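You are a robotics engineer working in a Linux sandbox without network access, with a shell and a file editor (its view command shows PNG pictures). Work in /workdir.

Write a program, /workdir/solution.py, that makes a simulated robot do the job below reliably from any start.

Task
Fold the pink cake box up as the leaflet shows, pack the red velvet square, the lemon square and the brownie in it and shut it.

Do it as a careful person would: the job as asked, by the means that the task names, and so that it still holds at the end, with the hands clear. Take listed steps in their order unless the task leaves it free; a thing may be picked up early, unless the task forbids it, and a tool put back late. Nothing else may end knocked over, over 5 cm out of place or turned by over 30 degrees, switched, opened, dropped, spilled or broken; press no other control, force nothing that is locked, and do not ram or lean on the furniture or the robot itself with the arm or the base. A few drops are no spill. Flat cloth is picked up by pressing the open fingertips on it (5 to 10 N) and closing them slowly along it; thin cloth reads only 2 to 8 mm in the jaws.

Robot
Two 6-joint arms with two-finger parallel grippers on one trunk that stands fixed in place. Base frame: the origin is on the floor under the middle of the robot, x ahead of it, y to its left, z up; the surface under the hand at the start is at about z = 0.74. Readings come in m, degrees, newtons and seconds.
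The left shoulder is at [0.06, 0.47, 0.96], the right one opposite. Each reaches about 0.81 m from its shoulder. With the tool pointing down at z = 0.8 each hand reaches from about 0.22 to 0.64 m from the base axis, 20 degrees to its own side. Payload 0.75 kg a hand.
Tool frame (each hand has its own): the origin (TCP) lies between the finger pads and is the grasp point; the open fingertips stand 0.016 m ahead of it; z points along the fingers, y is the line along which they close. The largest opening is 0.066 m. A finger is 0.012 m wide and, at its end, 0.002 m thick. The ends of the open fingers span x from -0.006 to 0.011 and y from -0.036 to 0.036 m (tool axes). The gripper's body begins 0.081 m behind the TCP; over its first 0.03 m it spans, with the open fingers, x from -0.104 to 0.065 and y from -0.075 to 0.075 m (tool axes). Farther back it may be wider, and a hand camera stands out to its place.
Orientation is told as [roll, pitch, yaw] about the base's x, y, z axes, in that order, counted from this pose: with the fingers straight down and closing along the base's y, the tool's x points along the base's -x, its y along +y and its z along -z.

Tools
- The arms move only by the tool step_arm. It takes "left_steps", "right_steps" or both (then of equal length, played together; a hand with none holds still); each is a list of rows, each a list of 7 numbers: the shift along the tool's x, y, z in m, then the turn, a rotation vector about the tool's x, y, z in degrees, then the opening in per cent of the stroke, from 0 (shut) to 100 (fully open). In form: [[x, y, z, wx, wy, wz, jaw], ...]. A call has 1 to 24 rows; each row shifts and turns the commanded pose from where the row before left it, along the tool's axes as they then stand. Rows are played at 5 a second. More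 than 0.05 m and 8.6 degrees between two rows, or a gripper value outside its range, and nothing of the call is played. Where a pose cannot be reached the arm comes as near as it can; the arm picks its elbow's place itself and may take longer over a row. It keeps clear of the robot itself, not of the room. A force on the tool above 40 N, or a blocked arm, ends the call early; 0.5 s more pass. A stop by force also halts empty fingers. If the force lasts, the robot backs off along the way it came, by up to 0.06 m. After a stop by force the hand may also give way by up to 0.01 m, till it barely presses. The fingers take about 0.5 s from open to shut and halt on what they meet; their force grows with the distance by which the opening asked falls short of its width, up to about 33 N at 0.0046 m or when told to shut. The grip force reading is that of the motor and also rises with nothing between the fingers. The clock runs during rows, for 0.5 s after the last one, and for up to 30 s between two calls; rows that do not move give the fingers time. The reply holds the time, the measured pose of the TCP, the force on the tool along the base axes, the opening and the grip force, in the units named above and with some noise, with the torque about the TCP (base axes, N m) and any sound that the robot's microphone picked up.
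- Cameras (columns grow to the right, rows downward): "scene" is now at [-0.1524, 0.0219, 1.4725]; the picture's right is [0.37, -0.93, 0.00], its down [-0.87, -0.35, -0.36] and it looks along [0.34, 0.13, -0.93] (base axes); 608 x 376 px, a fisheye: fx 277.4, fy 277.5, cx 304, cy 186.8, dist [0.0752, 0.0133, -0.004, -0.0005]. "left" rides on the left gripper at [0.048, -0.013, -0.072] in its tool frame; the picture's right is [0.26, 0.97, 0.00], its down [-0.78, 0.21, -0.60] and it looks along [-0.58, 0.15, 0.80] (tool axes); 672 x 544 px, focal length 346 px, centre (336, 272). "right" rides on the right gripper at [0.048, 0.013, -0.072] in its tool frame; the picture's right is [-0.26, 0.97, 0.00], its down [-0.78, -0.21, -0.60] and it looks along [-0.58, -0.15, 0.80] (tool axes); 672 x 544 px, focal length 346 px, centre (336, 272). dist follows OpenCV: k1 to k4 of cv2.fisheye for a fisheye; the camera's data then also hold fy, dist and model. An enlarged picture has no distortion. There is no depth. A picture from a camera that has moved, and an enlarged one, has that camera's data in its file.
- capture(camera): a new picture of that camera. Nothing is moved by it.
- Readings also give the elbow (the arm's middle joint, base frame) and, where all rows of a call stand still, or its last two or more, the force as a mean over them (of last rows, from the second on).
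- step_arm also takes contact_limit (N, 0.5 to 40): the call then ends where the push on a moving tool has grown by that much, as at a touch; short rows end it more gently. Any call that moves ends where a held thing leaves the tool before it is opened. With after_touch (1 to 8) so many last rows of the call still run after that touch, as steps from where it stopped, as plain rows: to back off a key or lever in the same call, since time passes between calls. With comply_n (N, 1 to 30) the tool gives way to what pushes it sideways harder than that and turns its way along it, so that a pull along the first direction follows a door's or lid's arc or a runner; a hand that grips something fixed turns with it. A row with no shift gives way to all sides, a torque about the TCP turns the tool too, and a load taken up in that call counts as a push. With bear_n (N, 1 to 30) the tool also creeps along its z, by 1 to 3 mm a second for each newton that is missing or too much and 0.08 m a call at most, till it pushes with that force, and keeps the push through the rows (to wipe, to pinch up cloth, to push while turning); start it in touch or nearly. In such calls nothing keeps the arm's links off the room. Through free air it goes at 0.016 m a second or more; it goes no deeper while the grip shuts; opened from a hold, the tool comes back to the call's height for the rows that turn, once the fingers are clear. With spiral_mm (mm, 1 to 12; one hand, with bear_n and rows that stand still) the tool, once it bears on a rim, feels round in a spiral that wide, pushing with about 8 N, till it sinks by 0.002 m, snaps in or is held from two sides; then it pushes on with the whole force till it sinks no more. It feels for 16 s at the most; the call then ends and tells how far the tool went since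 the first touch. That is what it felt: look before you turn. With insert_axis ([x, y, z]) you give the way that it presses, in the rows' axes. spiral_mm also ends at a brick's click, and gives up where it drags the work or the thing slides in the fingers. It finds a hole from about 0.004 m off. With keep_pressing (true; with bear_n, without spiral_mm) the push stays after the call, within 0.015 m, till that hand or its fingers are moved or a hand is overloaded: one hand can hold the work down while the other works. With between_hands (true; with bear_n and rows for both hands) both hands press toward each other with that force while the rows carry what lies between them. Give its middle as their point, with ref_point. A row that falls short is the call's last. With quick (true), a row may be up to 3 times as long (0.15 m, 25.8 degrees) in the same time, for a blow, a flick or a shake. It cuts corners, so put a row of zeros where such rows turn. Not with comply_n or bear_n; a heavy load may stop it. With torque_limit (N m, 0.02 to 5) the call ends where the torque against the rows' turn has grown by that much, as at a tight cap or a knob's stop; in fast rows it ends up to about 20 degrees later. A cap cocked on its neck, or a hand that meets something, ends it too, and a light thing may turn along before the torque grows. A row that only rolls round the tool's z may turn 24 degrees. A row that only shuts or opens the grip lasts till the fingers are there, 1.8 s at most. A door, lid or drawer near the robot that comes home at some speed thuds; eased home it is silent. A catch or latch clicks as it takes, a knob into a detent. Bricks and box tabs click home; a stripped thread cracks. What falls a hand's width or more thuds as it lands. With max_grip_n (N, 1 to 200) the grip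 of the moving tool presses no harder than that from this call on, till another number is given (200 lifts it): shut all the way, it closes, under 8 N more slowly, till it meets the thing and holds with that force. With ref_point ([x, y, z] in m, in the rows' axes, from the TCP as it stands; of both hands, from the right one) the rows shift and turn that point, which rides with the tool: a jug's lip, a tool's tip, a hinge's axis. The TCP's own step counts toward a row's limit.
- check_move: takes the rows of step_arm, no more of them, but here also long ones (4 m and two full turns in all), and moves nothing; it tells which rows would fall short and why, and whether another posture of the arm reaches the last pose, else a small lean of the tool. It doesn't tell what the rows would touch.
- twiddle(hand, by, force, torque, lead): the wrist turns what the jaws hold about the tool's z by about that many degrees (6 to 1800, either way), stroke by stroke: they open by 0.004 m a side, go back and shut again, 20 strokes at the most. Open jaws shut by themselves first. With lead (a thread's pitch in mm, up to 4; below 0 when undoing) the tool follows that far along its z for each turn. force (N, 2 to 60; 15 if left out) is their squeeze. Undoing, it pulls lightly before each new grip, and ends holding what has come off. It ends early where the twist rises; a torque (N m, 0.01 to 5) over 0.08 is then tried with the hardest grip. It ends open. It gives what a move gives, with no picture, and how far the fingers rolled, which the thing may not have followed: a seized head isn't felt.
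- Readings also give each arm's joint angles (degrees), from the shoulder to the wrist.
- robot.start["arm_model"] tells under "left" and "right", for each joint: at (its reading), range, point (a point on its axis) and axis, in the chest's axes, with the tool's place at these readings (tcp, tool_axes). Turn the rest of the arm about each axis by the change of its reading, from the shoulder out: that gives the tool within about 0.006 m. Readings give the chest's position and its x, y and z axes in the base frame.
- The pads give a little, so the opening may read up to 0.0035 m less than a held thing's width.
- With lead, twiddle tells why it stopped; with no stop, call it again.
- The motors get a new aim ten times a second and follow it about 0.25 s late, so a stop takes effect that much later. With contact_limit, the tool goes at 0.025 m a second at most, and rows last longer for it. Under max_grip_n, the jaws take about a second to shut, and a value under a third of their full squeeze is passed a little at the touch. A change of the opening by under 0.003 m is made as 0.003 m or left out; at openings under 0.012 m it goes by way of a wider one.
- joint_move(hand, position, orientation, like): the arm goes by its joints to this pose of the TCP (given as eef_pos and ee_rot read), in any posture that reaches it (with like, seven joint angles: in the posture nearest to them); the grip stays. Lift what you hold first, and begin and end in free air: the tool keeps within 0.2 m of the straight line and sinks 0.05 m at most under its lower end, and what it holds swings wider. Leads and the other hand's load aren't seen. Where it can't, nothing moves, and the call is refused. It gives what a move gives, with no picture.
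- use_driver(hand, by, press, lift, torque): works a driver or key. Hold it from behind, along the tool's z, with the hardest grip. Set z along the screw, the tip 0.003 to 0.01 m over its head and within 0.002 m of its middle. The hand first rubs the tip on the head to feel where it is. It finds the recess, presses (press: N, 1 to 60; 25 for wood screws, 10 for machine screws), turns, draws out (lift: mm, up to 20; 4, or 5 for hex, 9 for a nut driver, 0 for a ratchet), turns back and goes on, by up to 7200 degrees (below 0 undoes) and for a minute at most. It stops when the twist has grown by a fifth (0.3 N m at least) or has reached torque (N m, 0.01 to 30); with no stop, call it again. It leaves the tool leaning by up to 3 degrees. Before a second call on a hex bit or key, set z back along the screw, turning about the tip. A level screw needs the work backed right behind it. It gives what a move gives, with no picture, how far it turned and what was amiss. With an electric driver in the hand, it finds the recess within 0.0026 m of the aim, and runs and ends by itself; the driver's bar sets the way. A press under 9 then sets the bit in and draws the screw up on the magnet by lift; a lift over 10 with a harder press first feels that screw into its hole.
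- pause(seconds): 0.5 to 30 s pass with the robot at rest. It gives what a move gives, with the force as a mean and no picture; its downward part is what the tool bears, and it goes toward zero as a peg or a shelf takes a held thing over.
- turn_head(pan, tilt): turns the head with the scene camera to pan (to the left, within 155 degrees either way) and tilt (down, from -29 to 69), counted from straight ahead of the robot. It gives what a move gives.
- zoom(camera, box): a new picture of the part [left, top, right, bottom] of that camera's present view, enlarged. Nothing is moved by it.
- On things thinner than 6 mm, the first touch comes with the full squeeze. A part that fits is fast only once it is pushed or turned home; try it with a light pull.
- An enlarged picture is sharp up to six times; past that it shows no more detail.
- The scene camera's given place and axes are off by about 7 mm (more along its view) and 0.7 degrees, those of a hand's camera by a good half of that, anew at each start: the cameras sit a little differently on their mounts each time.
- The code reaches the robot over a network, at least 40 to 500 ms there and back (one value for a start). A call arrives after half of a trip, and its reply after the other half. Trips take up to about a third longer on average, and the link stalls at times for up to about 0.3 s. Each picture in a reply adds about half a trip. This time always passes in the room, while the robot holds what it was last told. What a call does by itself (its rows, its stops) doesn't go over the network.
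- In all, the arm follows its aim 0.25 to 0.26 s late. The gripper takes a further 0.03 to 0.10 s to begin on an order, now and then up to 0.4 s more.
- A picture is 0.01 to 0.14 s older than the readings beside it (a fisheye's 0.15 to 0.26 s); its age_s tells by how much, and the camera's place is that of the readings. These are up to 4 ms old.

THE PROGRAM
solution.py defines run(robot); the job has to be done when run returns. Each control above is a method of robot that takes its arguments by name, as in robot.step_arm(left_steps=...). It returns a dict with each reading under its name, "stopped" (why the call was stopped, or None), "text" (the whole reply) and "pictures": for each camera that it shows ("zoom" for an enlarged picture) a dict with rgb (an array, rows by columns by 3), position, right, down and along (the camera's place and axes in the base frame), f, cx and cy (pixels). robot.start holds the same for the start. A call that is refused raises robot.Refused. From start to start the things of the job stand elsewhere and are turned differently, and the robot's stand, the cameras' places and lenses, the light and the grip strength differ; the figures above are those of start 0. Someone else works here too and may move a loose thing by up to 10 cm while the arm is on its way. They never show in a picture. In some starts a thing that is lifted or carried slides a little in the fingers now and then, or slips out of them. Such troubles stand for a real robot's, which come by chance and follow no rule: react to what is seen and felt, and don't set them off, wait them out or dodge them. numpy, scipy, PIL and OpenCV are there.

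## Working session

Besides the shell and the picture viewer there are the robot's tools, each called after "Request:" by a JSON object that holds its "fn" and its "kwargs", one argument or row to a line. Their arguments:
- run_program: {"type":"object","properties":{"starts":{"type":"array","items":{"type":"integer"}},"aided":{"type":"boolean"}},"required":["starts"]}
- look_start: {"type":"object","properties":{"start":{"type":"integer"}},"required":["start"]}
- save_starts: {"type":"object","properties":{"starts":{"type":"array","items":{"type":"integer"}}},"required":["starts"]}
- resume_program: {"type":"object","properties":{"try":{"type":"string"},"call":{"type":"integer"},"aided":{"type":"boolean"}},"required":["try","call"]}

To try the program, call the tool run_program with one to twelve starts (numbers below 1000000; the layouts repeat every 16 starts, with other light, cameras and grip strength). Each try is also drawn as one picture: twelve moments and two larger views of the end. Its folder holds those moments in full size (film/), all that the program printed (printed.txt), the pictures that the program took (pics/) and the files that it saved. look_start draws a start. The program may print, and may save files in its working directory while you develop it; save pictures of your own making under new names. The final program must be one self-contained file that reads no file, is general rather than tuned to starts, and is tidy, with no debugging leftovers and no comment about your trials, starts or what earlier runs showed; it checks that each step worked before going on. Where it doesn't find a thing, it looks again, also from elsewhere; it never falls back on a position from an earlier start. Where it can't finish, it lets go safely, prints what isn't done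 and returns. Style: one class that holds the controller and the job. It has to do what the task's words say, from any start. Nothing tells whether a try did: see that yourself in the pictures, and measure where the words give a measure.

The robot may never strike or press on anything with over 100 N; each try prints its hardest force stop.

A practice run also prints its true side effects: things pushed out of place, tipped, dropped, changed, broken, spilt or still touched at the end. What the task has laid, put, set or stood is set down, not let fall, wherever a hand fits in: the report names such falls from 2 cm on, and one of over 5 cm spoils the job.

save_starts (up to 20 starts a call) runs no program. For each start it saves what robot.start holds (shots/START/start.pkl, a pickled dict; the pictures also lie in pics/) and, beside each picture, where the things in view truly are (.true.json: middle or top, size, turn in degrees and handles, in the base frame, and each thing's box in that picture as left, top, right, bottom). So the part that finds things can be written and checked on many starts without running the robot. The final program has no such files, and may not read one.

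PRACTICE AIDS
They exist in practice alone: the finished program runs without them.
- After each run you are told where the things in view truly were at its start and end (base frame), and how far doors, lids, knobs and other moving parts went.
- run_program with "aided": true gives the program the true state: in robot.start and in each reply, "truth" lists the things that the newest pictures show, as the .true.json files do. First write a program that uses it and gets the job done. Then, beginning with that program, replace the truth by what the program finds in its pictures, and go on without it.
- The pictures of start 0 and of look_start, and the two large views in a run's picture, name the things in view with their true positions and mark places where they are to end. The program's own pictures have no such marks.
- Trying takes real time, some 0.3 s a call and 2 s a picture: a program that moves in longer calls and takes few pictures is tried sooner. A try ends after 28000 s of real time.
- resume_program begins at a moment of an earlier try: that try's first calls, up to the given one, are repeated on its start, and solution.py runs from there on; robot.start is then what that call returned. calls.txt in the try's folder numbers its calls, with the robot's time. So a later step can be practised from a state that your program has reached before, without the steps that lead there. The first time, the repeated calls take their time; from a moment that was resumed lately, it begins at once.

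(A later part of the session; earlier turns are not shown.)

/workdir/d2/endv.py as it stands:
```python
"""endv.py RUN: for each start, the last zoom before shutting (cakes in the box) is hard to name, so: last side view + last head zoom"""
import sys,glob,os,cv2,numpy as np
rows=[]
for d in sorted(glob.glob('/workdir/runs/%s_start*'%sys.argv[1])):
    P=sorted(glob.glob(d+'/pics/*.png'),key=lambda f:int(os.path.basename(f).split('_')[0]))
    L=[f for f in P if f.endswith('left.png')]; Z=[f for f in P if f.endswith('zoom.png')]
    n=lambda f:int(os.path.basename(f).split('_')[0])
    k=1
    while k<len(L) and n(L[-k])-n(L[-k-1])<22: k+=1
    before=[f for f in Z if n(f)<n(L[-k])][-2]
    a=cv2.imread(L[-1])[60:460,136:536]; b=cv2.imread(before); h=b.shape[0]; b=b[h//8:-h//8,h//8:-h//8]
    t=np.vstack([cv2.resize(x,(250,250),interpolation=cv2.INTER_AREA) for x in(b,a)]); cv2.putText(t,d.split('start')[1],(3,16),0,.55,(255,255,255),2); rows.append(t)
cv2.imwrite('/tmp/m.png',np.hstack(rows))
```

View /tmp/m.png

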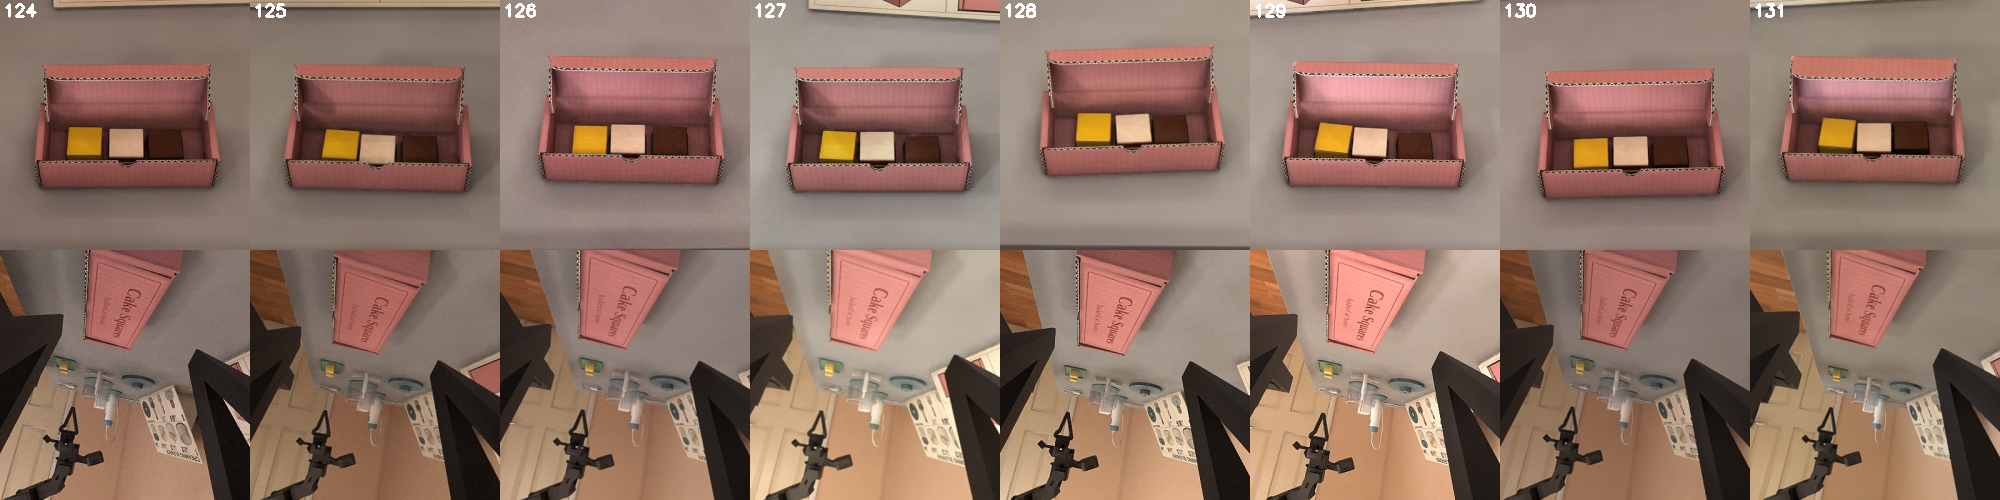

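Request:
{"fn": "run_program", "kwargs": {
  "starts": [132,133,134,135,136,137,138,139]
}}

```text
start 132: the program ran to its end; ended at 1337 s after 577 calls; force stops 0; side effects: none; picture: runs/156_start132/film.png
truly, at the start (base frame, m): pink cake box middle [0.344, -0.013, 0.741], turned -74.0 degrees; red velvet square middle [0.379, 0.278, 0.755], turned -54.0 degrees; pink cake box inside top [0.348, -0.012, 0.743], turned -74.0 degrees; lemon square middle [0.47, 0.243, 0.754], turned -130.0 degrees; brownie middle [0.396, -0.29, 0.752], turned 150.0 degrees; pink cake box left wall top middle [0.296, 0.15, 0.741], turned to -0.0 degrees (shut 90.0, open 0.0); pink cake box left outer wall middle [0.305, 0.119, 0.741], turned to -0.0 degrees (shut 90.0, open 0.0); pink cake box left inner wall middle [0.287, 0.18, 0.741], turned to -0.0 degrees (shut 90.0, open 0.0); pink cake box left back ear middle [0.377, 0.126, 0.741], turned to 0.0 degrees (shut 90.0, open 0.0); pink cake box right front ear middle [0.31, -0.152, 0.741], turned to -0.0 degrees (shut 90.0, open 0.0); pink cake box right outer wall middle [0.383, -0.145, 0.741], turned to -0.0 degrees (shut 90.0, open 0.0); pink cake box left front ear middle [0.241, 0.086, 0.741], turned to -0.0 degrees (shut 90.0, open 0.0); pink cake box right wall top middle [0.392, -0.176, 0.741], turned to -0.0 degrees (shut 90.0, open 0.0); pink cake box left lid wing middle [0.449, 0.141, 0.741], turned to 0.0 degrees (shut 90.0, open 0.0); pink cake box front wall middle [0.274, -0.033, 0.741], turned to -0.0 degrees (shut 90.0, open 0.0); pink cake box right inner wall middle [0.401, -0.206, 0.741], turned to -0.0 degrees (shut 90.0, open 0.0)
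truly, at the end (base frame, m): pink cake box middle [0.353, -0.004, 0.741], turned -89.0 degrees; butter cube middle [0.315, -0.433, 0.757], turned -85.0 degrees; butter plate middle [0.315, -0.46, 0.744], turned -90.0 degrees; butter cube middle [0.315, -0.487, 0.757], turned -94.0 degrees; creaming paddle middle [0.445, -0.46, 0.786], turned 0.0 degrees; push pop lid middle [0.43, 0.473, 0.754], turned -90.0 degrees; push pop lid middle [0.52, 0.473, 0.754], turned -90.0 degrees; swirl-topped sponge middle [0.437, 0.572, 0.766], turned -90.0 degrees; pink cake box left wall top middle [0.351, 0.101, 0.8], turned to 84.2 degrees (shut 90.0, open 0.0); pink cake box right wall top middle [0.355, -0.11, 0.8], turned to 86.1 degrees (shut 90.0, open 0.0); pink cake box left outer wall middle [0.351, 0.104, 0.771], turned to 89.5 degrees (shut 90.0, open 0.0); pink cake box right outer wall middle [0.355, -0.113, 0.771], turned to 89.5 degrees (shut 90.0, open 0.0); pink cake box left front ear middle [0.325, 0.1, 0.769], turned to 89.3 degrees (shut 90.0, open 0.0); pink cake box right front ear middle [0.329, -0.11, 0.769], turned to 89.3 degrees (shut 90.0, open 0.0); pink cake box left inner wall middle [0.351, 0.097, 0.772], turned to 95.1 degrees (shut 90.0, open 0.0); pink cake box left lid wing middle [0.353, 0.091, 0.777], turned to 93.3 degrees (shut 90.0, open 0.0)
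truly, parts that move: pink cake box left wall top turns from 90 (shut) to 0 (open) degrees: -0 at the start, -1.5 to 105.5 on the way, 84.2 at the end; pink cake box left outer wall turns from 90 (shut) to 0 (open) degrees: -0 at the start, -0.1 to 90.6 on the way, 89.5 at the end; pink cake box left inner wall turns from 90 (shut) to 0 (open) degrees: -0 at the start, -0 to 118.7 on the way, 95.1 at the end; pink cake box left back ear turns from 90 (shut) to 0 (open) degrees: 0 at the start, -24.3 to 130.4 on the way, 89.3 at the end; pink cake box right front ear turns from 90 (shut) to 0 (open) degrees: -0 at the start, -1.7 to 128.4 on the way, 89.3 at the end; pink cake box right outer wall turns from 90 (shut) to 0 (open) degrees: -0 at the start, -0.1 to 90.6 on the way, 89.5 at the end; pink cake box left front ear turns from 90 (shut) to 0 (open) degrees: -0 at the start, -0.4 to 141.1 on the way, 89.3 at the end; pink cake box right wall top turns from 90 (shut) to 0 (open) degrees: -0 at the start, -1.4 to 105.3 on the way, 86.1 at the end

start 133: the program ran to its end; ended at 1428 s after 572 calls; force stops 0; side effects: none; picture: runs/156_start133/film.png
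truly, at the start (base frame, m): pink cake box middle [0.335, 0.01, 0.741], turned -100.0 degrees; red velvet square middle [0.286, 0.252, 0.755], turned 4.0 degrees; pink cake box inside top [0.339, 0.009, 0.743], turned -100.0 degrees; lemon square middle [0.524, 0.233, 0.754], turned 53.0 degrees; brownie middle [0.48, -0.317, 0.752], turned -157.0 degrees; pink cake box left outer wall middle [0.359, 0.145, 0.741], turned to -0.0 degrees (shut 90.0, open 0.0); pink cake box right front ear middle [0.244, -0.1, 0.741], turned to -0.0 degrees (shut 90.0, open 0.0); pink cake box left front ear middle [0.286, 0.144, 0.741], turned to -0.0 degrees (shut 90.0, open 0.0); pink cake box left wall top middle [0.364, 0.177, 0.741], turned to -0.0 degrees (shut 90.0, open 0.0); pink cake box right outer wall middle [0.312, -0.126, 0.741], turned to -0.0 degrees (shut 90.0, open 0.0); pink cake box front wall middle [0.264, 0.022, 0.741], turned to -0.0 degrees (shut 90.0, open 0.0); pink cake box left inner wall middle [0.37, 0.208, 0.741], turned to -0.0 degrees (shut 90.0, open 0.0); pink cake box right wall top middle [0.306, -0.157, 0.741], turned to -0.0 degrees (shut 90.0, open 0.0); pink cake box left back ear middle [0.427, 0.12, 0.741], turned to 0.0 degrees (shut 90.0, open 0.0); pink cake box right back ear middle [0.384, -0.124, 0.741], turned to 0.0 degrees (shut 90.0, open 0.0); pink cake box right inner wall middle [0.301, -0.188, 0.741], turned to 0.0 degrees (shut 90.0, open 0.0)
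truly, at the end (base frame, m): pink cake box middle [0.357, 0.008, 0.741], turned -90.0 degrees; butter cube middle [0.315, -0.433, 0.757], turned -85.0 degrees; butter plate middle [0.315, -0.46, 0.744], turned -90.0 degrees; butter cube middle [0.315, -0.487, 0.757], turned -94.0 degrees; creaming paddle middle [0.445, -0.46, 0.786], turned 0.0 degrees; push pop lid middle [0.43, 0.473, 0.754], turned -90.0 degrees; swirl-topped sponge middle [0.437, 0.572, 0.766], turned -90.0 degrees; pink cake box left wall top middle [0.357, 0.113, 0.8], turned to 86.9 degrees (shut 90.0, open 0.0); pink cake box left outer wall middle [0.357, 0.116, 0.771], turned to 89.5 degrees (shut 90.0, open 0.0); pink cake box left front ear middle [0.331, 0.113, 0.769], turned to 89.3 degrees (shut 90.0, open 0.0); pink cake box left inner wall middle [0.357, 0.109, 0.772], turned to 92.4 degrees (shut 90.0, open 0.0); pink cake box right wall top middle [0.356, -0.097, 0.8], turned to 87.0 degrees (shut 90.0, open 0.0); pink cake box left lid wing middle [0.359, 0.103, 0.777], turned to 94.2 degrees (shut 90.0, open 0.0); pink cake box right outer wall middle [0.356, -0.101, 0.771], turned to 89.5 degrees (shut 90.0, open 0.0); pink cake box right front ear middle [0.331, -0.097, 0.769], turned to 89.3 degrees (shut 90.0, open 0.0); pink cake box right inner wall middle [0.356, -0.094, 0.772], turned to 92.2 degrees (shut 90.0, open 0.0)
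truly, parts that move: pink cake box left outer wall turns from 90 (shut) to 0 (open) degrees: -0 at the start, -0.1 to 90.6 on the way, 89.5 at the end; pink cake box right front ear turns from 90 (shut) to 0 (open) degrees: -0 at the start, -0.6 to 131.1 on the way, 89.3 at the end; pink cake box left front ear turns from 90 (shut) to 0 (open) degrees: -0 at the start, -0.4 to 142.6 on the way, 89.3 at the end; pink cake box left wall top turns from 90 (shut) to 0 (open) degrees: -0 at the start, -1.6 to 105.7 on the way, 86.9 at the end; pink cake box right outer wall turns from 90 (shut) to 0 (open) degrees: -0 at the start, -0.1 to 90.6 on the way, 89.5 at the end; pink cake box front wall turns from 90 (shut) to 0 (open) degrees: -0 at the start, -0 to 122.3 on the way, 90.6 at the end; pink cake box left inner wall turns from 90 (shut) to 0 (open) degrees: -0 at the start, -0 to 115.3 on the way, 92.4 at the end; pink cake box right wall top turns from 90 (shut) to 0 (open) degrees: -0 at the start, -1.5 to 105.2 on the way, 87 at the end

start 134: the program ran to its end; ended at 1490 s after 605 calls; force stops 0; side effects: none; picture: runs/156_start134/film.png
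truly, at the start (base frame, m): pink cake box middle [0.334, -0.056, 0.741], turned -74.0 degrees; red velvet square middle [0.399, 0.254, 0.755], turned -17.0 degrees; pink cake box inside top [0.338, -0.055, 0.743], turned -74.0 degrees; lemon square middle [0.297, 0.242, 0.754], turned 77.0 degrees; brownie middle [0.281, -0.306, 0.752], turned -174.0 degrees; pink cake box left back ear middle [0.368, 0.083, 0.741], turned to 0.0 degrees (shut 90.0, open 0.0); pink cake box left lid wing middle [0.439, 0.098, 0.741], turned to 0.0 degrees (shut 90.0, open 0.0); pink cake box left inner wall middle [0.277, 0.137, 0.741], turned to -0.0 degrees (shut 90.0, open 0.0); pink cake box left wall top middle [0.286, 0.107, 0.741], turned to -0.0 degrees (shut 90.0, open 0.0); pink cake box left outer wall middle [0.295, 0.076, 0.741], turned to -0.0 degrees (shut 90.0, open 0.0); pink cake box left front ear middle [0.231, 0.043, 0.741], turned to -0.0 degrees (shut 90.0, open 0.0); pink cake box lid middle [0.473, -0.015, 0.741], turned to -0.0 degrees (shut 90.0, open 0.0); pink cake box back wall middle [0.404, -0.035, 0.741], turned to -0.0 degrees (shut 90.0, open 0.0); pink cake box tuck flap middle [0.538, 0.004, 0.741], turned to -0.0 degrees (shut 90.0, open 0.0); pink cake box front wall middle [0.264, -0.077, 0.741], turned to -0.0 degrees (shut 90.0, open 0.0); pink cake box right front ear middle [0.301, -0.195, 0.741], turned to -0.0 degrees (shut 90.0, open 0.0)
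truly, at the end (base frame, m): pink cake box middle [0.369, -0.009, 0.741], turned -88.0 degrees; push pop lid middle [0.38, 0.423, 0.754], turned -90.0 degrees; butter cube middle [0.265, -0.483, 0.757], turned -85.0 degrees; creaming paddle middle [0.395, -0.51, 0.786], turned 0.0 degrees; push pop lid middle [0.47, 0.423, 0.754], turned -90.0 degrees; butter plate middle [0.265, -0.51, 0.744], turned -90.0 degrees; swirl-topped sponge middle [0.387, 0.522, 0.766], turned -90.0 degrees; butter cube middle [0.265, -0.537, 0.757], turned -94.0 degrees; sponge board middle [0.425, 0.56, 0.744], turned -90.0 degrees; flat-topped sponge middle [0.387, 0.598, 0.761], turned -90.0 degrees; pink cake box right wall top middle [0.373, -0.114, 0.8], turned to 82.6 degrees (shut 90.0, open 0.0); pink cake box right outer wall middle [0.373, -0.118, 0.771], turned to 89.6 degrees (shut 90.0, open 0.0); pink cake box right front ear middle [0.347, -0.115, 0.769], turned to 89.3 degrees (shut 90.0, open 0.0); pink cake box left wall top middle [0.366, 0.096, 0.799], turned to 93.8 degrees (shut 90.0, open 0.0); creaming tub lid middle [0.545, -0.515, 0.757], turned -90.0 degrees; pink cake box right inner wall middle [0.372, -0.111, 0.772], turned to 96.6 degrees (shut 90.0, open 0.0)
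truly, parts that move: pink cake box left back ear turns from 90 (shut) to 0 (open) degrees: 0 at the start, -26.8 to 134.9 on the way, 89.3 at the end; pink cake box left lid wing turns from 90 (shut) to 0 (open) degrees: 0 at the start, 0 to 172 on the way, 94.5 at the end; pink cake box left inner wall turns from 90 (shut) to 0 (open) degrees: -0 at the start, -0 to 114.7 on the way, 85.5 at the end; pink cake box left wall top turns from 90 (shut) to 0 (open) degrees: -0 at the start, -1.6 to 104.9 on the way, 93.8 at the end; pink cake box left outer wall turns from 90 (shut) to 0 (open) degrees: -0 at the start, -0.1 to 90.6 on the way, 89.5 at the end; pink cake box left front ear turns from 90 (shut) to 0 (open) degrees: -0 at the start, -0 to 144.6 on the way, 89.3 at the end; pink cake box lid turns from 90 (shut) to 0 (open) degrees: -0 at the start, -1.1 to 91.5 on the way, 91.5 at the end; pink cake box back wall turns from 90 (shut) to 0 (open) degrees: -0 at the start, -0.2 to 97.2 on the way, 69.1 at the end

start 135: the program ran to its end; ended at 1227 s after 562 calls; force stops 0; side effects: none; picture: runs/156_start135/film.png
truly, at the start (base frame, m): pink cake box middle [0.347, -0.011, 0.741], turned -82.0 degrees; red velvet square middle [0.338, 0.334, 0.755], turned 145.0 degrees; pink cake box inside top [0.351, -0.011, 0.743], turned -82.0 degrees; lemon square middle [0.418, 0.264, 0.754], turned 124.0 degrees; brownie middle [0.433, -0.307, 0.752], turned -84.0 degrees; pink cake box left wall top middle [0.324, 0.157, 0.741], turned to -0.0 degrees (shut 90.0, open 0.0); pink cake box left inner wall middle [0.319, 0.188, 0.741], turned to -0.0 degrees (shut 90.0, open 0.0); pink cake box left outer wall middle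 [0.328, 0.125, 0.741], turned to -0.0 degrees (shut 90.0, open 0.0); pink cake box right front ear middle [0.294, -0.144, 0.741], turned to -0.0 degrees (shut 90.0, open 0.0); pink cake box right outer wall middle [0.367, -0.147, 0.741], turned to -0.0 degrees (shut 90.0, open 0.0); pink cake box right wall top middle [0.371, -0.179, 0.741], turned to -0.0 degrees (shut 90.0, open 0.0); pink cake box left front ear middle [0.259, 0.101, 0.741], turned to -0.0 degrees (shut 90.0, open 0.0); pink cake box left back ear middle [0.401, 0.121, 0.741], turned to 0.0 degrees (shut 90.0, open 0.0); pink cake box right inner wall middle [0.376, -0.211, 0.741], turned to 0.0 degrees (shut 90.0, open 0.0); pink cake box right back ear middle [0.436, -0.124, 0.741], turned to 0.0 degrees (shut 90.0, open 0.0); pink cake box front wall middle [0.275, -0.021, 0.741], turned to -0.0 degrees (shut 90.0, open 0.0)
truly, at the end (base frame, m): pink cake box middle [0.364, 0.005, 0.741], turned -89.0 degrees; butter cube middle [0.315, -0.433, 0.757], turned -85.0 degrees; butter plate middle [0.315, -0.46, 0.744], turned -90.0 degrees; butter cube middle [0.315, -0.487, 0.757], turned -94.0 degrees; creaming paddle middle [0.445, -0.46, 0.786], turned 0.0 degrees; push pop lid middle [0.43, 0.473, 0.754], turned -90.0 degrees; swirl-topped sponge middle [0.437, 0.572, 0.766], turned -90.0 degrees; pink cake box left wall top middle [0.362, 0.11, 0.799], turned to 92.4 degrees (shut 90.0, open 0.0); pink cake box right wall top middle [0.366, -0.1, 0.8], turned to 83.5 degrees (shut 90.0, open 0.0); pink cake box left outer wall middle [0.362, 0.114, 0.771], turned to 89.5 degrees (shut 90.0, open 0.0); pink cake box left front ear middle [0.336, 0.11, 0.769], turned to 89.3 degrees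 (shut 90.0, open 0.0); pink cake box left inner wall middle [0.362, 0.106, 0.771], turned to 86.9 degrees (shut 90.0, open 0.0); pink cake box right outer wall middle [0.366, -0.103, 0.771], turned to 89.5 degrees (shut 90.0, open 0.0); pink cake box left lid wing middle [0.364, 0.101, 0.777], turned to 93.5 degrees (shut 90.0, open 0.0); pink cake box right front ear middle [0.341, -0.101, 0.769], turned to 89.3 degrees (shut 90.0, open 0.0); pink cake box right inner wall middle [0.366, -0.096, 0.772], turned to 95.8 degrees (shut 90.0, open 0.0)
truly, parts that move: pink cake box left wall top turns from 90 (shut) to 0 (open) degrees: -0 at the start, -1.5 to 105.3 on the way, 92.4 at the end; pink cake box left inner wall turns from 90 (shut) to 0 (open) degrees: -0 at the start, -0 to 113.5 on the way, 86.9 at the end; pink cake box left outer wall turns from 90 (shut) to 0 (open) degrees: -0 at the start, -0.1 to 90.6 on the way, 89.5 at the end; pink cake box right front ear turns from 90 (shut) to 0 (open) degrees: -0 at the start, -0.7 to 129.3 on the way, 89.3 at the end; pink cake box right outer wall turns from 90 (shut) to 0 (open) degrees: -0 at the start, -0.1 to 90.6 on the way, 89.5 at the end; pink cake box right wall top turns from 90 (shut) to 0 (open) degrees: -0 at the start, -1.5 to 104.8 on the way, 83.5 at the end; pink cake box left front ear turns from 90 (shut) to 0 (open) degrees: -0 at the start, -0 to 141.8 on the way, 89.3 at the end; pink cake box left back ear turns from 90 (shut) to 0 (open) degrees: 0 at the start, -22.4 to 128.8 on the way, 89.3 at the end
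park_cake: the brownie was not between the fingers

start 136: the program ran to its end; ended at 1315 s after 579 calls; force stops 0; side effects: none; picture: runs/156_start136/film.png
truly, at the start (base frame, m): pink cake box middle [0.413, -0.035, 0.741], turned -80.0 degrees; red velvet square middle [0.308, 0.24, 0.755], turned 134.0 degrees; pink cake box inside top [0.417, -0.034, 0.743], turned -80.0 degrees; lemon square middle [0.501, 0.222, 0.754], turned 172.0 degrees; brownie middle [0.337, -0.419, 0.752], turned 106.0 degrees; pink cake box right wall top middle [0.444, -0.202, 0.741], turned to -0.0 degrees (shut 90.0, open 0.0); pink cake box right inner wall middle [0.45, -0.233, 0.741], turned to 0.0 degrees (shut 90.0, open 0.0); pink cake box right outer wall middle [0.438, -0.17, 0.741], turned to -0.0 degrees (shut 90.0, open 0.0); pink cake box right front ear middle [0.365, -0.169, 0.741], turned to -0.0 degrees (shut 90.0, open 0.0); pink cake box right back ear middle [0.506, -0.143, 0.741], turned to 0.0 degrees (shut 90.0, open 0.0); pink cake box front wall middle [0.341, -0.048, 0.741], turned to -0.0 degrees (shut 90.0, open 0.0); pink cake box right lid wing middle [0.576, -0.124, 0.741], turned to 0.0 degrees (shut 90.0, open 0.0); pink cake box back wall middle [0.485, -0.021, 0.741], turned to -0.0 degrees (shut 90.0, open 0.0); pink cake box left front ear middle [0.32, 0.074, 0.741], turned to -0.0 degrees (shut 90.0, open 0.0); pink cake box left wall top middle [0.382, 0.132, 0.741], turned to -0.0 degrees (shut 90.0, open 0.0); pink cake box left inner wall middle [0.376, 0.163, 0.741], turned to -0.0 degrees (shut 90.0, open 0.0)
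truly, at the end (base frame, m): pink cake box middle [0.372, -0.003, 0.741], turned -90.0 degrees; push pop lid middle [0.43, 0.373, 0.754], turned -90.0 degrees; swirl-topped sponge middle [0.437, 0.472, 0.766], turned -90.0 degrees; butter cube middle [0.315, -0.533, 0.757], turned -85.0 degrees; push pop lid middle [0.52, 0.373, 0.754], turned -90.0 degrees; butter plate middle [0.315, -0.56, 0.744], turned -90.0 degrees; flat-topped sponge middle [0.513, 0.472, 0.761], turned -90.0 degrees; flat-topped sponge middle [0.437, 0.548, 0.761], turned -90.0 degrees; creaming paddle middle [0.445, -0.56, 0.786], turned 0.0 degrees; butter cube middle [0.315, -0.587, 0.757], turned -94.0 degrees; sponge board middle [0.475, 0.51, 0.744], turned -90.0 degrees; pink cake box left wall top middle [0.372, 0.102, 0.799], turned to 91.4 degrees (shut 90.0, open 0.0); pink cake box right wall top middle [0.372, -0.109, 0.8], turned to 87.8 degrees (shut 90.0, open 0.0); pink cake box left outer wall middle [0.372, 0.105, 0.771], turned to 89.5 degrees (shut 90.0, open 0.0); pink cake box left front ear middle [0.347, 0.102, 0.769], turned to 89.3 degrees (shut 90.0, open 0.0); pink cake box left inner wall middle [0.372, 0.098, 0.771], turned to 87.9 degrees (shut 90.0, open 0.0)
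truly, parts that move: pink cake box right wall top turns from 90 (shut) to 0 (open) degrees: -0 at the start, -1.4 to 104.3 on the way, 87.8 at the end; pink cake box right inner wall turns from 90 (shut) to 0 (open) degrees: 0 at the start, 0 to 116.9 on the way, 91.5 at the end; pink cake box right outer wall turns from 90 (shut) to 0 (open) degrees: -0 at the start, -0.1 to 90.6 on the way, 89.5 at the end; pink cake box right front ear turns from 90 (shut) to 0 (open) degrees: -0 at the start, -0.9 to 128.9 on the way, 89.3 at the end; pink cake box right back ear turns from 90 (shut) to 0 (open) degrees: 0 at the start, -25.3 to 134.4 on the way, 89.3 at the end; pink cake box front wall turns from 90 (shut) to 0 (open) degrees: -0 at the start, -0 to 121.8 on the way, 90.6 at the end; pink cake box right lid wing turns from 90 (shut) to 0 (open) degrees: 0 at the start, -12.5 to 172 on the way, 93.8 at the end; pink cake box back wall turns from 90 (shut) to 0 (open) degrees: -0 at the start, -0 to 93.7 on the way, 91.3 at the end
park_cake: the lemon square was not between the fingers

start 137: the program ran to its end; ended at 1484 s after 644 calls; force stops 0; side effects: none; picture: runs/156_start137/film.png
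truly, at the start (base frame, m): pink cake box middle [0.342, 0.0, 0.741], turned -70.0 degrees; red velvet square middle [0.431, 0.288, 0.755], turned -36.0 degrees; pink cake box inside top [0.346, 0.001, 0.743], turned -70.0 degrees; lemon square middle [0.355, 0.249, 0.754], turned 86.0 degrees; brownie middle [0.306, -0.29, 0.752], turned -101.0 degrees; pink cake box left back ear middle [0.366, 0.14, 0.741], turned to 0.0 degrees (shut 90.0, open 0.0); pink cake box left lid wing middle [0.437, 0.16, 0.741], turned to 0.0 degrees (shut 90.0, open 0.0); pink cake box left wall top middle [0.284, 0.159, 0.741], turned to -0.0 degrees (shut 90.0, open 0.0); pink cake box left inner wall middle [0.273, 0.188, 0.741], turned to -0.0 degrees (shut 90.0, open 0.0); pink cake box left outer wall middle [0.295, 0.129, 0.741], turned to -0.0 degrees (shut 90.0, open 0.0); pink cake box right front ear middle [0.318, -0.141, 0.741], turned to -0.0 degrees (shut 90.0, open 0.0); pink cake box front wall middle [0.274, -0.026, 0.741], turned to -0.0 degrees (shut 90.0, open 0.0); pink cake box right outer wall middle [0.39, -0.13, 0.741], turned to -0.0 degrees (shut 90.0, open 0.0); pink cake box left front ear middle [0.233, 0.091, 0.741], turned to -0.0 degrees (shut 90.0, open 0.0); pink cake box back wall middle [0.411, 0.025, 0.741], turned to -0.0 degrees (shut 90.0, open 0.0); pink cake box right wall top middle [0.401, -0.16, 0.741], turned to -0.0 degrees (shut 90.0, open 0.0)
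truly, at the end (base frame, m): pink cake box middle [0.349, -0.001, 0.741], turned -92.0 degrees; butter cube middle [0.315, -0.433, 0.757], turned -85.0 degrees; butter plate middle [0.315, -0.46, 0.744], turned -90.0 degrees; butter cube middle [0.315, -0.487, 0.757], turned -94.0 degrees; creaming paddle middle [0.445, -0.46, 0.786], turned 0.0 degrees; push pop lid middle [0.43, 0.473, 0.754], turned -90.0 degrees; swirl-topped sponge middle [0.437, 0.572, 0.766], turned -90.0 degrees; pink cake box left wall top middle [0.352, 0.104, 0.799], turned to 94.3 degrees (shut 90.0, open 0.0); pink cake box right wall top middle [0.345, -0.106, 0.799], turned to 91.0 degrees (shut 90.0, open 0.0); pink cake box left outer wall middle [0.352, 0.107, 0.771], turned to 89.5 degrees (shut 90.0, open 0.0); pink cake box left front ear middle [0.326, 0.105, 0.769], turned to 89.3 degrees (shut 90.0, open 0.0); pink cake box right outer wall middle [0.345, -0.11, 0.771], turned to 89.5 degrees (shut 90.0, open 0.0); pink cake box left inner wall middle [0.352, 0.1, 0.771], turned to 85.0 degrees (shut 90.0, open 0.0); pink cake box right front ear middle [0.32, -0.105, 0.769], turned to 89.3 degrees (shut 90.0, open 0.0); pink cake box left lid wing middle [0.353, 0.094, 0.777], turned to 93.9 degrees (shut 90.0, open 0.0); pink cake box right inner wall middle [0.346, -0.102, 0.771], turned to 88.3 degrees (shut 90.0, open 0.0)
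truly, parts that move: pink cake box left back ear turns from 90 (shut) to 0 (open) degrees: 0 at the start, -24.9 to 130.6 on the way, 89.3 at the end; pink cake box left lid wing turns from 90 (shut) to 0 (open) degrees: 0 at the start, 0 to 172 on the way, 93.9 at the end; pink cake box left wall top turns from 90 (shut) to 0 (open) degrees: -0 at the start, -1.4 to 103 on the way, 94.3 at the end; pink cake box left inner wall turns from 90 (shut) to 0 (open) degrees: -0 at the start, -0 to 119.6 on the way, 85 at the end; pink cake box left outer wall turns from 90 (shut) to 0 (open) degrees: -0 at the start, -0.1 to 90.5 on the way, 89.5 at the end; pink cake box right front ear turns from 90 (shut) to 0 (open) degrees: -0 at the start, -1.1 to 130.4 on the way, 89.3 at the end; pink cake box front wall turns from 90 (shut) to 0 (open) degrees: -0 at the start, -0 to 122.3 on the way, 90.6 at the end; pink cake box right outer wall turns from 90 (shut) to 0 (open) degrees: -0 at the start, -0.1 to 90.6 on the way, 89.5 at the end
pack_cake: the arm was stopped: stopped in row 6 (left hand): the held thing left the tool; the commanded pose is now the measured one
pack_cake: the red velvet square was not between the fingers

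start 138: the program ran to its end; ended at 1344 s after 575 calls; force stops 0; side effects: none; picture: runs/156_start138/film.png
truly, at the start (base frame, m): pink cake box middle [0.303, 0.033, 0.741], turned -88.0 degrees; red velvet square middle [0.379, 0.292, 0.755], turned -137.0 degrees; pink cake box inside top [0.307, 0.033, 0.743], turned -88.0 degrees; lemon square middle [0.563, 0.298, 0.754], turned 59.0 degrees; brownie middle [0.319, -0.297, 0.752], turned 73.0 degrees; pink cake box right back ear middle [0.379, -0.088, 0.741], turned to 0.0 degrees (shut 90.0, open 0.0); pink cake box right outer wall middle [0.308, -0.104, 0.741], turned to -0.0 degrees (shut 90.0, open 0.0); pink cake box right wall top middle [0.309, -0.137, 0.741], turned to -0.0 degrees (shut 90.0, open 0.0); pink cake box right inner wall middle [0.31, -0.168, 0.741], turned to 0.0 degrees (shut 90.0, open 0.0); pink cake box right lid wing middle [0.451, -0.08, 0.741], turned to 0.0 degrees (shut 90.0, open 0.0); pink cake box right front ear middle [0.236, -0.093, 0.741], turned to -0.0 degrees (shut 90.0, open 0.0); pink cake box back wall middle [0.376, 0.036, 0.741], turned to -0.0 degrees (shut 90.0, open 0.0); pink cake box left lid wing middle [0.443, 0.156, 0.741], turned to 0.0 degrees (shut 90.0, open 0.0); pink cake box left back ear middle [0.371, 0.159, 0.741], turned to 0.0 degrees (shut 90.0, open 0.0); pink cake box lid middle [0.448, 0.038, 0.741], turned to -0.0 degrees (shut 90.0, open 0.0); pink cake box front wall middle [0.231, 0.031, 0.741], turned to -0.0 degrees (shut 90.0, open 0.0)
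truly, at the end (base frame, m): pink cake box middle [0.355, -0.002, 0.741], turned -89.0 degrees; butter cube middle [0.315, -0.433, 0.757], turned -85.0 degrees; butter plate middle [0.315, -0.46, 0.744], turned -90.0 degrees; butter cube middle [0.315, -0.487, 0.757], turned -94.0 degrees; creaming paddle middle [0.445, -0.46, 0.786], turned 0.0 degrees; push pop lid middle [0.43, 0.473, 0.754], turned -90.0 degrees; swirl-topped sponge middle [0.437, 0.572, 0.766], turned -90.0 degrees; pink cake box right wall top middle [0.357, -0.107, 0.8], turned to 87.6 degrees (shut 90.0, open 0.0); pink cake box left wall top middle [0.352, 0.104, 0.8], turned to 89.0 degrees (shut 90.0, open 0.0); pink cake box right outer wall middle [0.357, -0.11, 0.771], turned to 89.5 degrees (shut 90.0, open 0.0); pink cake box left outer wall middle [0.352, 0.107, 0.771], turned to 89.5 degrees (shut 90.0, open 0.0); pink cake box right front ear middle [0.332, -0.107, 0.769], turned to 89.3 degrees (shut 90.0, open 0.0); pink cake box left front ear middle [0.326, 0.103, 0.769], turned to 89.3 degrees (shut 90.0, open 0.0); pink cake box right inner wall middle [0.357, -0.103, 0.772], turned to 91.7 degrees (shut 90.0, open 0.0); pink cake box left inner wall middle [0.352, 0.1, 0.771], turned to 90.3 degrees (shut 90.0, open 0.0); pink cake box right lid wing middle [0.359, -0.097, 0.777], turned to 94.2 degrees (shut 90.0, open 0.0)
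truly, parts that move: pink cake box right back ear turns from 90 (shut) to 0 (open) degrees: 0 at the start, -22.1 to 138.6 on the way, 89.3 at the end; pink cake box right outer wall turns from 90 (shut) to 0 (open) degrees: -0 at the start, -0.1 to 90.6 on the way, 89.5 at the end; pink cake box right wall top turns from 90 (shut) to 0 (open) degrees: -0 at the start, -1.4 to 104.5 on the way, 87.6 at the end; pink cake box right inner wall turns from 90 (shut) to 0 (open) degrees: 0 at the start, 0 to 112.7 on the way, 91.7 at the end; pink cake box right lid wing turns from 90 (shut) to 0 (open) degrees: 0 at the start, -14.8 to 172 on the way, 94.2 at the end; pink cake box right front ear turns from 90 (shut) to 0 (open) degrees: -0 at the start, -1.2 to 131.2 on the way, 89.3 at the end; pink cake box back wall turns from 90 (shut) to 0 (open) degrees: -0 at the start, -0 to 96.3 on the way, 65.3 at the end; pink cake box left lid wing turns from 90 (shut) to 0 (open) degrees: 0 at the start, 0 to 172 on the way, 94.4 at the end

start 139: the program ran to its end; ended at 1562 s after 636 calls; force stops 1, the hardest at 40 N; side effects: none; picture: runs/156_start139/film.png
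truly, at the start (base frame, m): pink cake box middle [0.319, -0.016, 0.741], turned -82.0 degrees; red velvet square middle [0.329, 0.267, 0.755], turned -53.0 degrees; pink cake box inside top [0.323, -0.016, 0.743], turned -82.0 degrees; lemon square middle [0.465, 0.267, 0.754], turned 84.0 degrees; brownie middle [0.424, -0.316, 0.752], turned -95.0 degrees; pink cake box left inner wall middle [0.291, 0.183, 0.741], turned to -0.0 degrees (shut 90.0, open 0.0); pink cake box left wall top middle [0.296, 0.152, 0.741], turned to -0.0 degrees (shut 90.0, open 0.0); pink cake box left back ear middle [0.373, 0.116, 0.741], turned to 0.0 degrees (shut 90.0, open 0.0); pink cake box right outer wall middle [0.338, -0.152, 0.741], turned to -0.0 degrees (shut 90.0, open 0.0); pink cake box left outer wall middle [0.3, 0.12, 0.741], turned to -0.0 degrees (shut 90.0, open 0.0); pink cake box right wall top middle [0.343, -0.184, 0.741], turned to -0.0 degrees (shut 90.0, open 0.0); pink cake box right back ear middle [0.407, -0.129, 0.741], turned to 0.0 degrees (shut 90.0, open 0.0); pink cake box right front ear middle [0.266, -0.149, 0.741], turned to -0.0 degrees (shut 90.0, open 0.0); pink cake box left lid wing middle [0.445, 0.12, 0.741], turned to 0.0 degrees (shut 90.0, open 0.0); pink cake box right inner wall middle [0.347, -0.216, 0.741], turned to 0.0 degrees (shut 90.0, open 0.0); pink cake box back wall middle [0.392, -0.006, 0.741], turned to -0.0 degrees (shut 90.0, open 0.0)
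truly, at the end (base frame, m): pink cake box middle [0.364, 0.001, 0.741], turned -89.0 degrees; push pop lid middle [0.38, 0.423, 0.754], turned -90.0 degrees; butter cube middle [0.265, -0.483, 0.757], turned -85.0 degrees; creaming paddle middle [0.395, -0.51, 0.786], turned 0.0 degrees; push pop lid middle [0.47, 0.423, 0.754], turned -90.0 degrees; swirl-topped sponge middle [0.387, 0.522, 0.766], turned -90.0 degrees; butter plate middle [0.265, -0.51, 0.744], turned -90.0 degrees; butter cube middle [0.265, -0.537, 0.757], turned -94.0 degrees; flat-topped sponge middle [0.463, 0.522, 0.761], turned -90.0 degrees; sponge board middle [0.425, 0.56, 0.744], turned -90.0 degrees; flat-topped sponge middle [0.387, 0.598, 0.761], turned -90.0 degrees; pink cake box left wall top middle [0.361, 0.107, 0.8], turned to 85.8 degrees (shut 90.0, open 0.0); pink cake box right wall top middle [0.366, -0.104, 0.8], turned to 82.5 degrees (shut 90.0, open 0.0); swirl-topped sponge middle [0.463, 0.598, 0.766], turned -90.0 degrees; pink cake box left outer wall middle [0.361, 0.11, 0.771], turned to 89.5 degrees (shut 90.0, open 0.0); creaming tub lid middle [0.545, -0.515, 0.757], turned -90.0 degrees
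truly, parts that move: pink cake box left inner wall turns from 90 (shut) to 0 (open) degrees: -0 at the start, -0 to 112.1 on the way, 93.4 at the end; pink cake box left wall top turns from 90 (shut) to 0 (open) degrees: -0 at the start, -1.4 to 105.5 on the way, 85.8 at the end; pink cake box left back ear turns from 90 (shut) to 0 (open) degrees: 0 at the start, -24.8 to 128.5 on the way, 89.3 at the end; pink cake box right outer wall turns from 90 (shut) to 0 (open) degrees: -0 at the start, -0.1 to 90.6 on the way, 89.6 at the end; pink cake box left outer wall turns from 90 (shut) to 0 (open) degrees: -0 at the start, -0.1 to 90.6 on the way, 89.5 at the end; pink cake box right wall top turns from 90 (shut) to 0 (open) degrees: -0 at the start, -1.5 to 105.1 on the way, 82.5 at the end; pink cake box right back ear turns from 90 (shut) to 0 (open) degrees: 0 at the start, -24.8 to 130.7 on the way, 89.3 at the end; pink cake box right front ear turns from 90 (shut) to 0 (open) degrees: -0 at the start, -0.2 to 131.3 on the way, 89.3 at the end
prise_front: the arm was stopped: stopped in row 2 (left hand): the force on the tool passed its limit at 40 N (the readings are from after the stop); the commanded pose is now the measured one
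pack_cake: the lemon square was not between the fingers
```

```bash
cd /workdir; python3 d2/endv.py 156; md5sum solution.py runs/156_start139/solution.py runs/155_start124/solution.py; cat runs/15[56]_*/printed.txt | cut -c1-110 | sort | uniq -c; grep -n -E "open\(|pickle|truth|import " solution.py
```

```text
6c612330e03e58af15a862b503182cb2  solution.py
6c612330e03e58af15a862b503182cb2  runs/156_start139/solution.py
6c612330e03e58af15a862b503182cb2  runs/155_start124/solution.py
      1 pack_cake: the arm was stopped: stopped in row 6 (left hand): the held thing left the tool; the commanded pose
      2 pack_cake: the lemon square was not between the fingers
      1 pack_cake: the red velvet square was not between the fingers
      1 park_cake: the arm was stopped: stopped in row 7 (right hand): the held thing left the tool; the commanded pos
      2 park_cake: the brownie was not between the fingers
      1 park_cake: the lemon square was not between the fingers
      1 prise_front: the arm was stopped: stopped in row 2 (left hand): the force on the tool passed its limit at 40 N
      2 squeeze_front: the front wall does not give
8:import re
9:from collections import namedtuple
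10:from types import SimpleNamespace
12:import cv2
13:import numpy as np
14:from scipy.spatial.transform import Rotation
```

View /tmp/m.png

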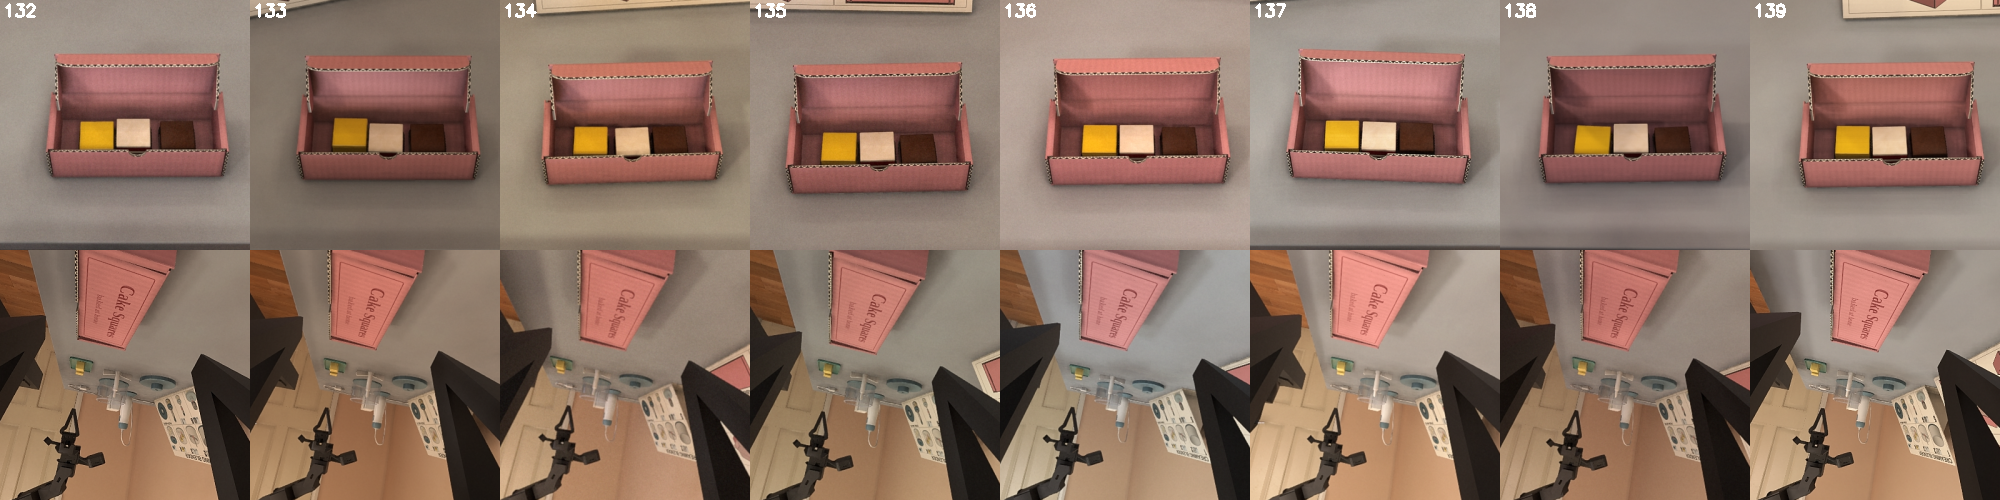

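View /workdir/runs/156_start139/film.png

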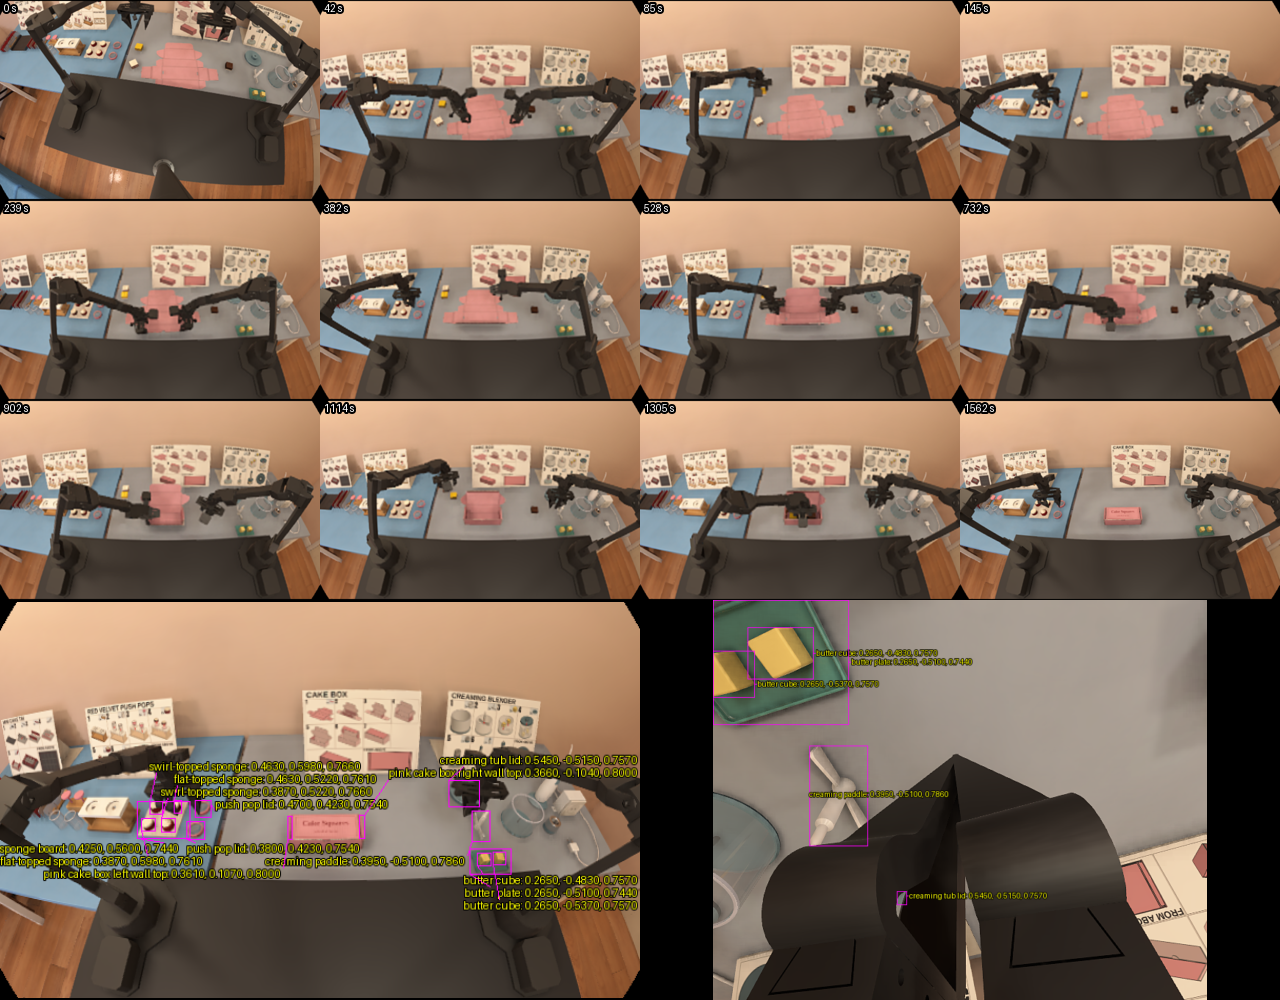

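```bash
cd /workdir && md5sum solution.py && wc -l solution.py && python3 -m py_compile solution.py && echo compiled && grep -nE "truth|pickle|open\(|np\.load|imread|imwrite|\.save\(" solution.py; grep -nE "^(class|def|import|from) " solution.py; ls -d /workdir/*/ | tail -30
```

```text
6c612330e03e58af15a862b503182cb2  solution.py
1825 solution.py
compiled
8:import re
9:from collections import namedtuple
10:from types import SimpleNamespace
12:import cv2
13:import numpy as np
14:from scipy.spatial.transform import Rotation
65:class Trouble(Exception):
69:def sind(a):
73:def cosd(a):
77:def unit(v):
81:def expm(w):
85:def logm(R):
89:def turn(axis, degrees):
93:def nearest_rotation(M):
98:def from_rpy(angles):
102:def to_rpy(R):
106:def frame(z, y):
113:def leaning(du, dv, x=None, y=None):
120:def pinhole(picture):
125:def rays(cam, uv):
129:def project(cam, X):
135:def sample(image, uv):
140:def blur(image, sigma):
144:def disc(size):
148:def arc(u, v, radius, angles):
152:def blank_panels():
182:def panel_poses(angles):
193:def side_point(outer, top, inner, r, gap=0.):
199:def blank_map():
210:def panel_at(P):
215:def cut_edges():
234:def draw_card(cam, angles, shape):
260:def halved(image):
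264:def pinkness(rgb):
276:def table_grid(spacing, height=0.):
282:def tints(rgb):
288:def likeness(rgb, colour, spread):
292:def in_picture(uv, image):
296:def table_colour(cam, rgb):
306:def cake_outline(pose, z, half=CAKE_HALF):
314:def fit_cake(cake, cam, rgb, pose, floor):
336:def descend(model, view, x, prior, spread, steps, blurs):
353:def fit_edges(guess, X, along, out, contrast, reaches, spread):
382:def touching(p, R, toward, jaw=0., force=ZERO):
388:def drawn_back(way, distance):
393:class CakeBoxJob:
1824:def run(robot):
/workdir/__pycache__/
/workdir/d2/
/workdir/dev/
/workdir/pics/
/workdir/runs/
/workdir/shots/
/workdir/src/
/workdir/src_110/
/workdir/src_133/
/workdir/src_144/
/workdir/src_145/
/workdir/src_149/
/workdir/src_153/
/workdir/src_155/
/workdir/start0/
```

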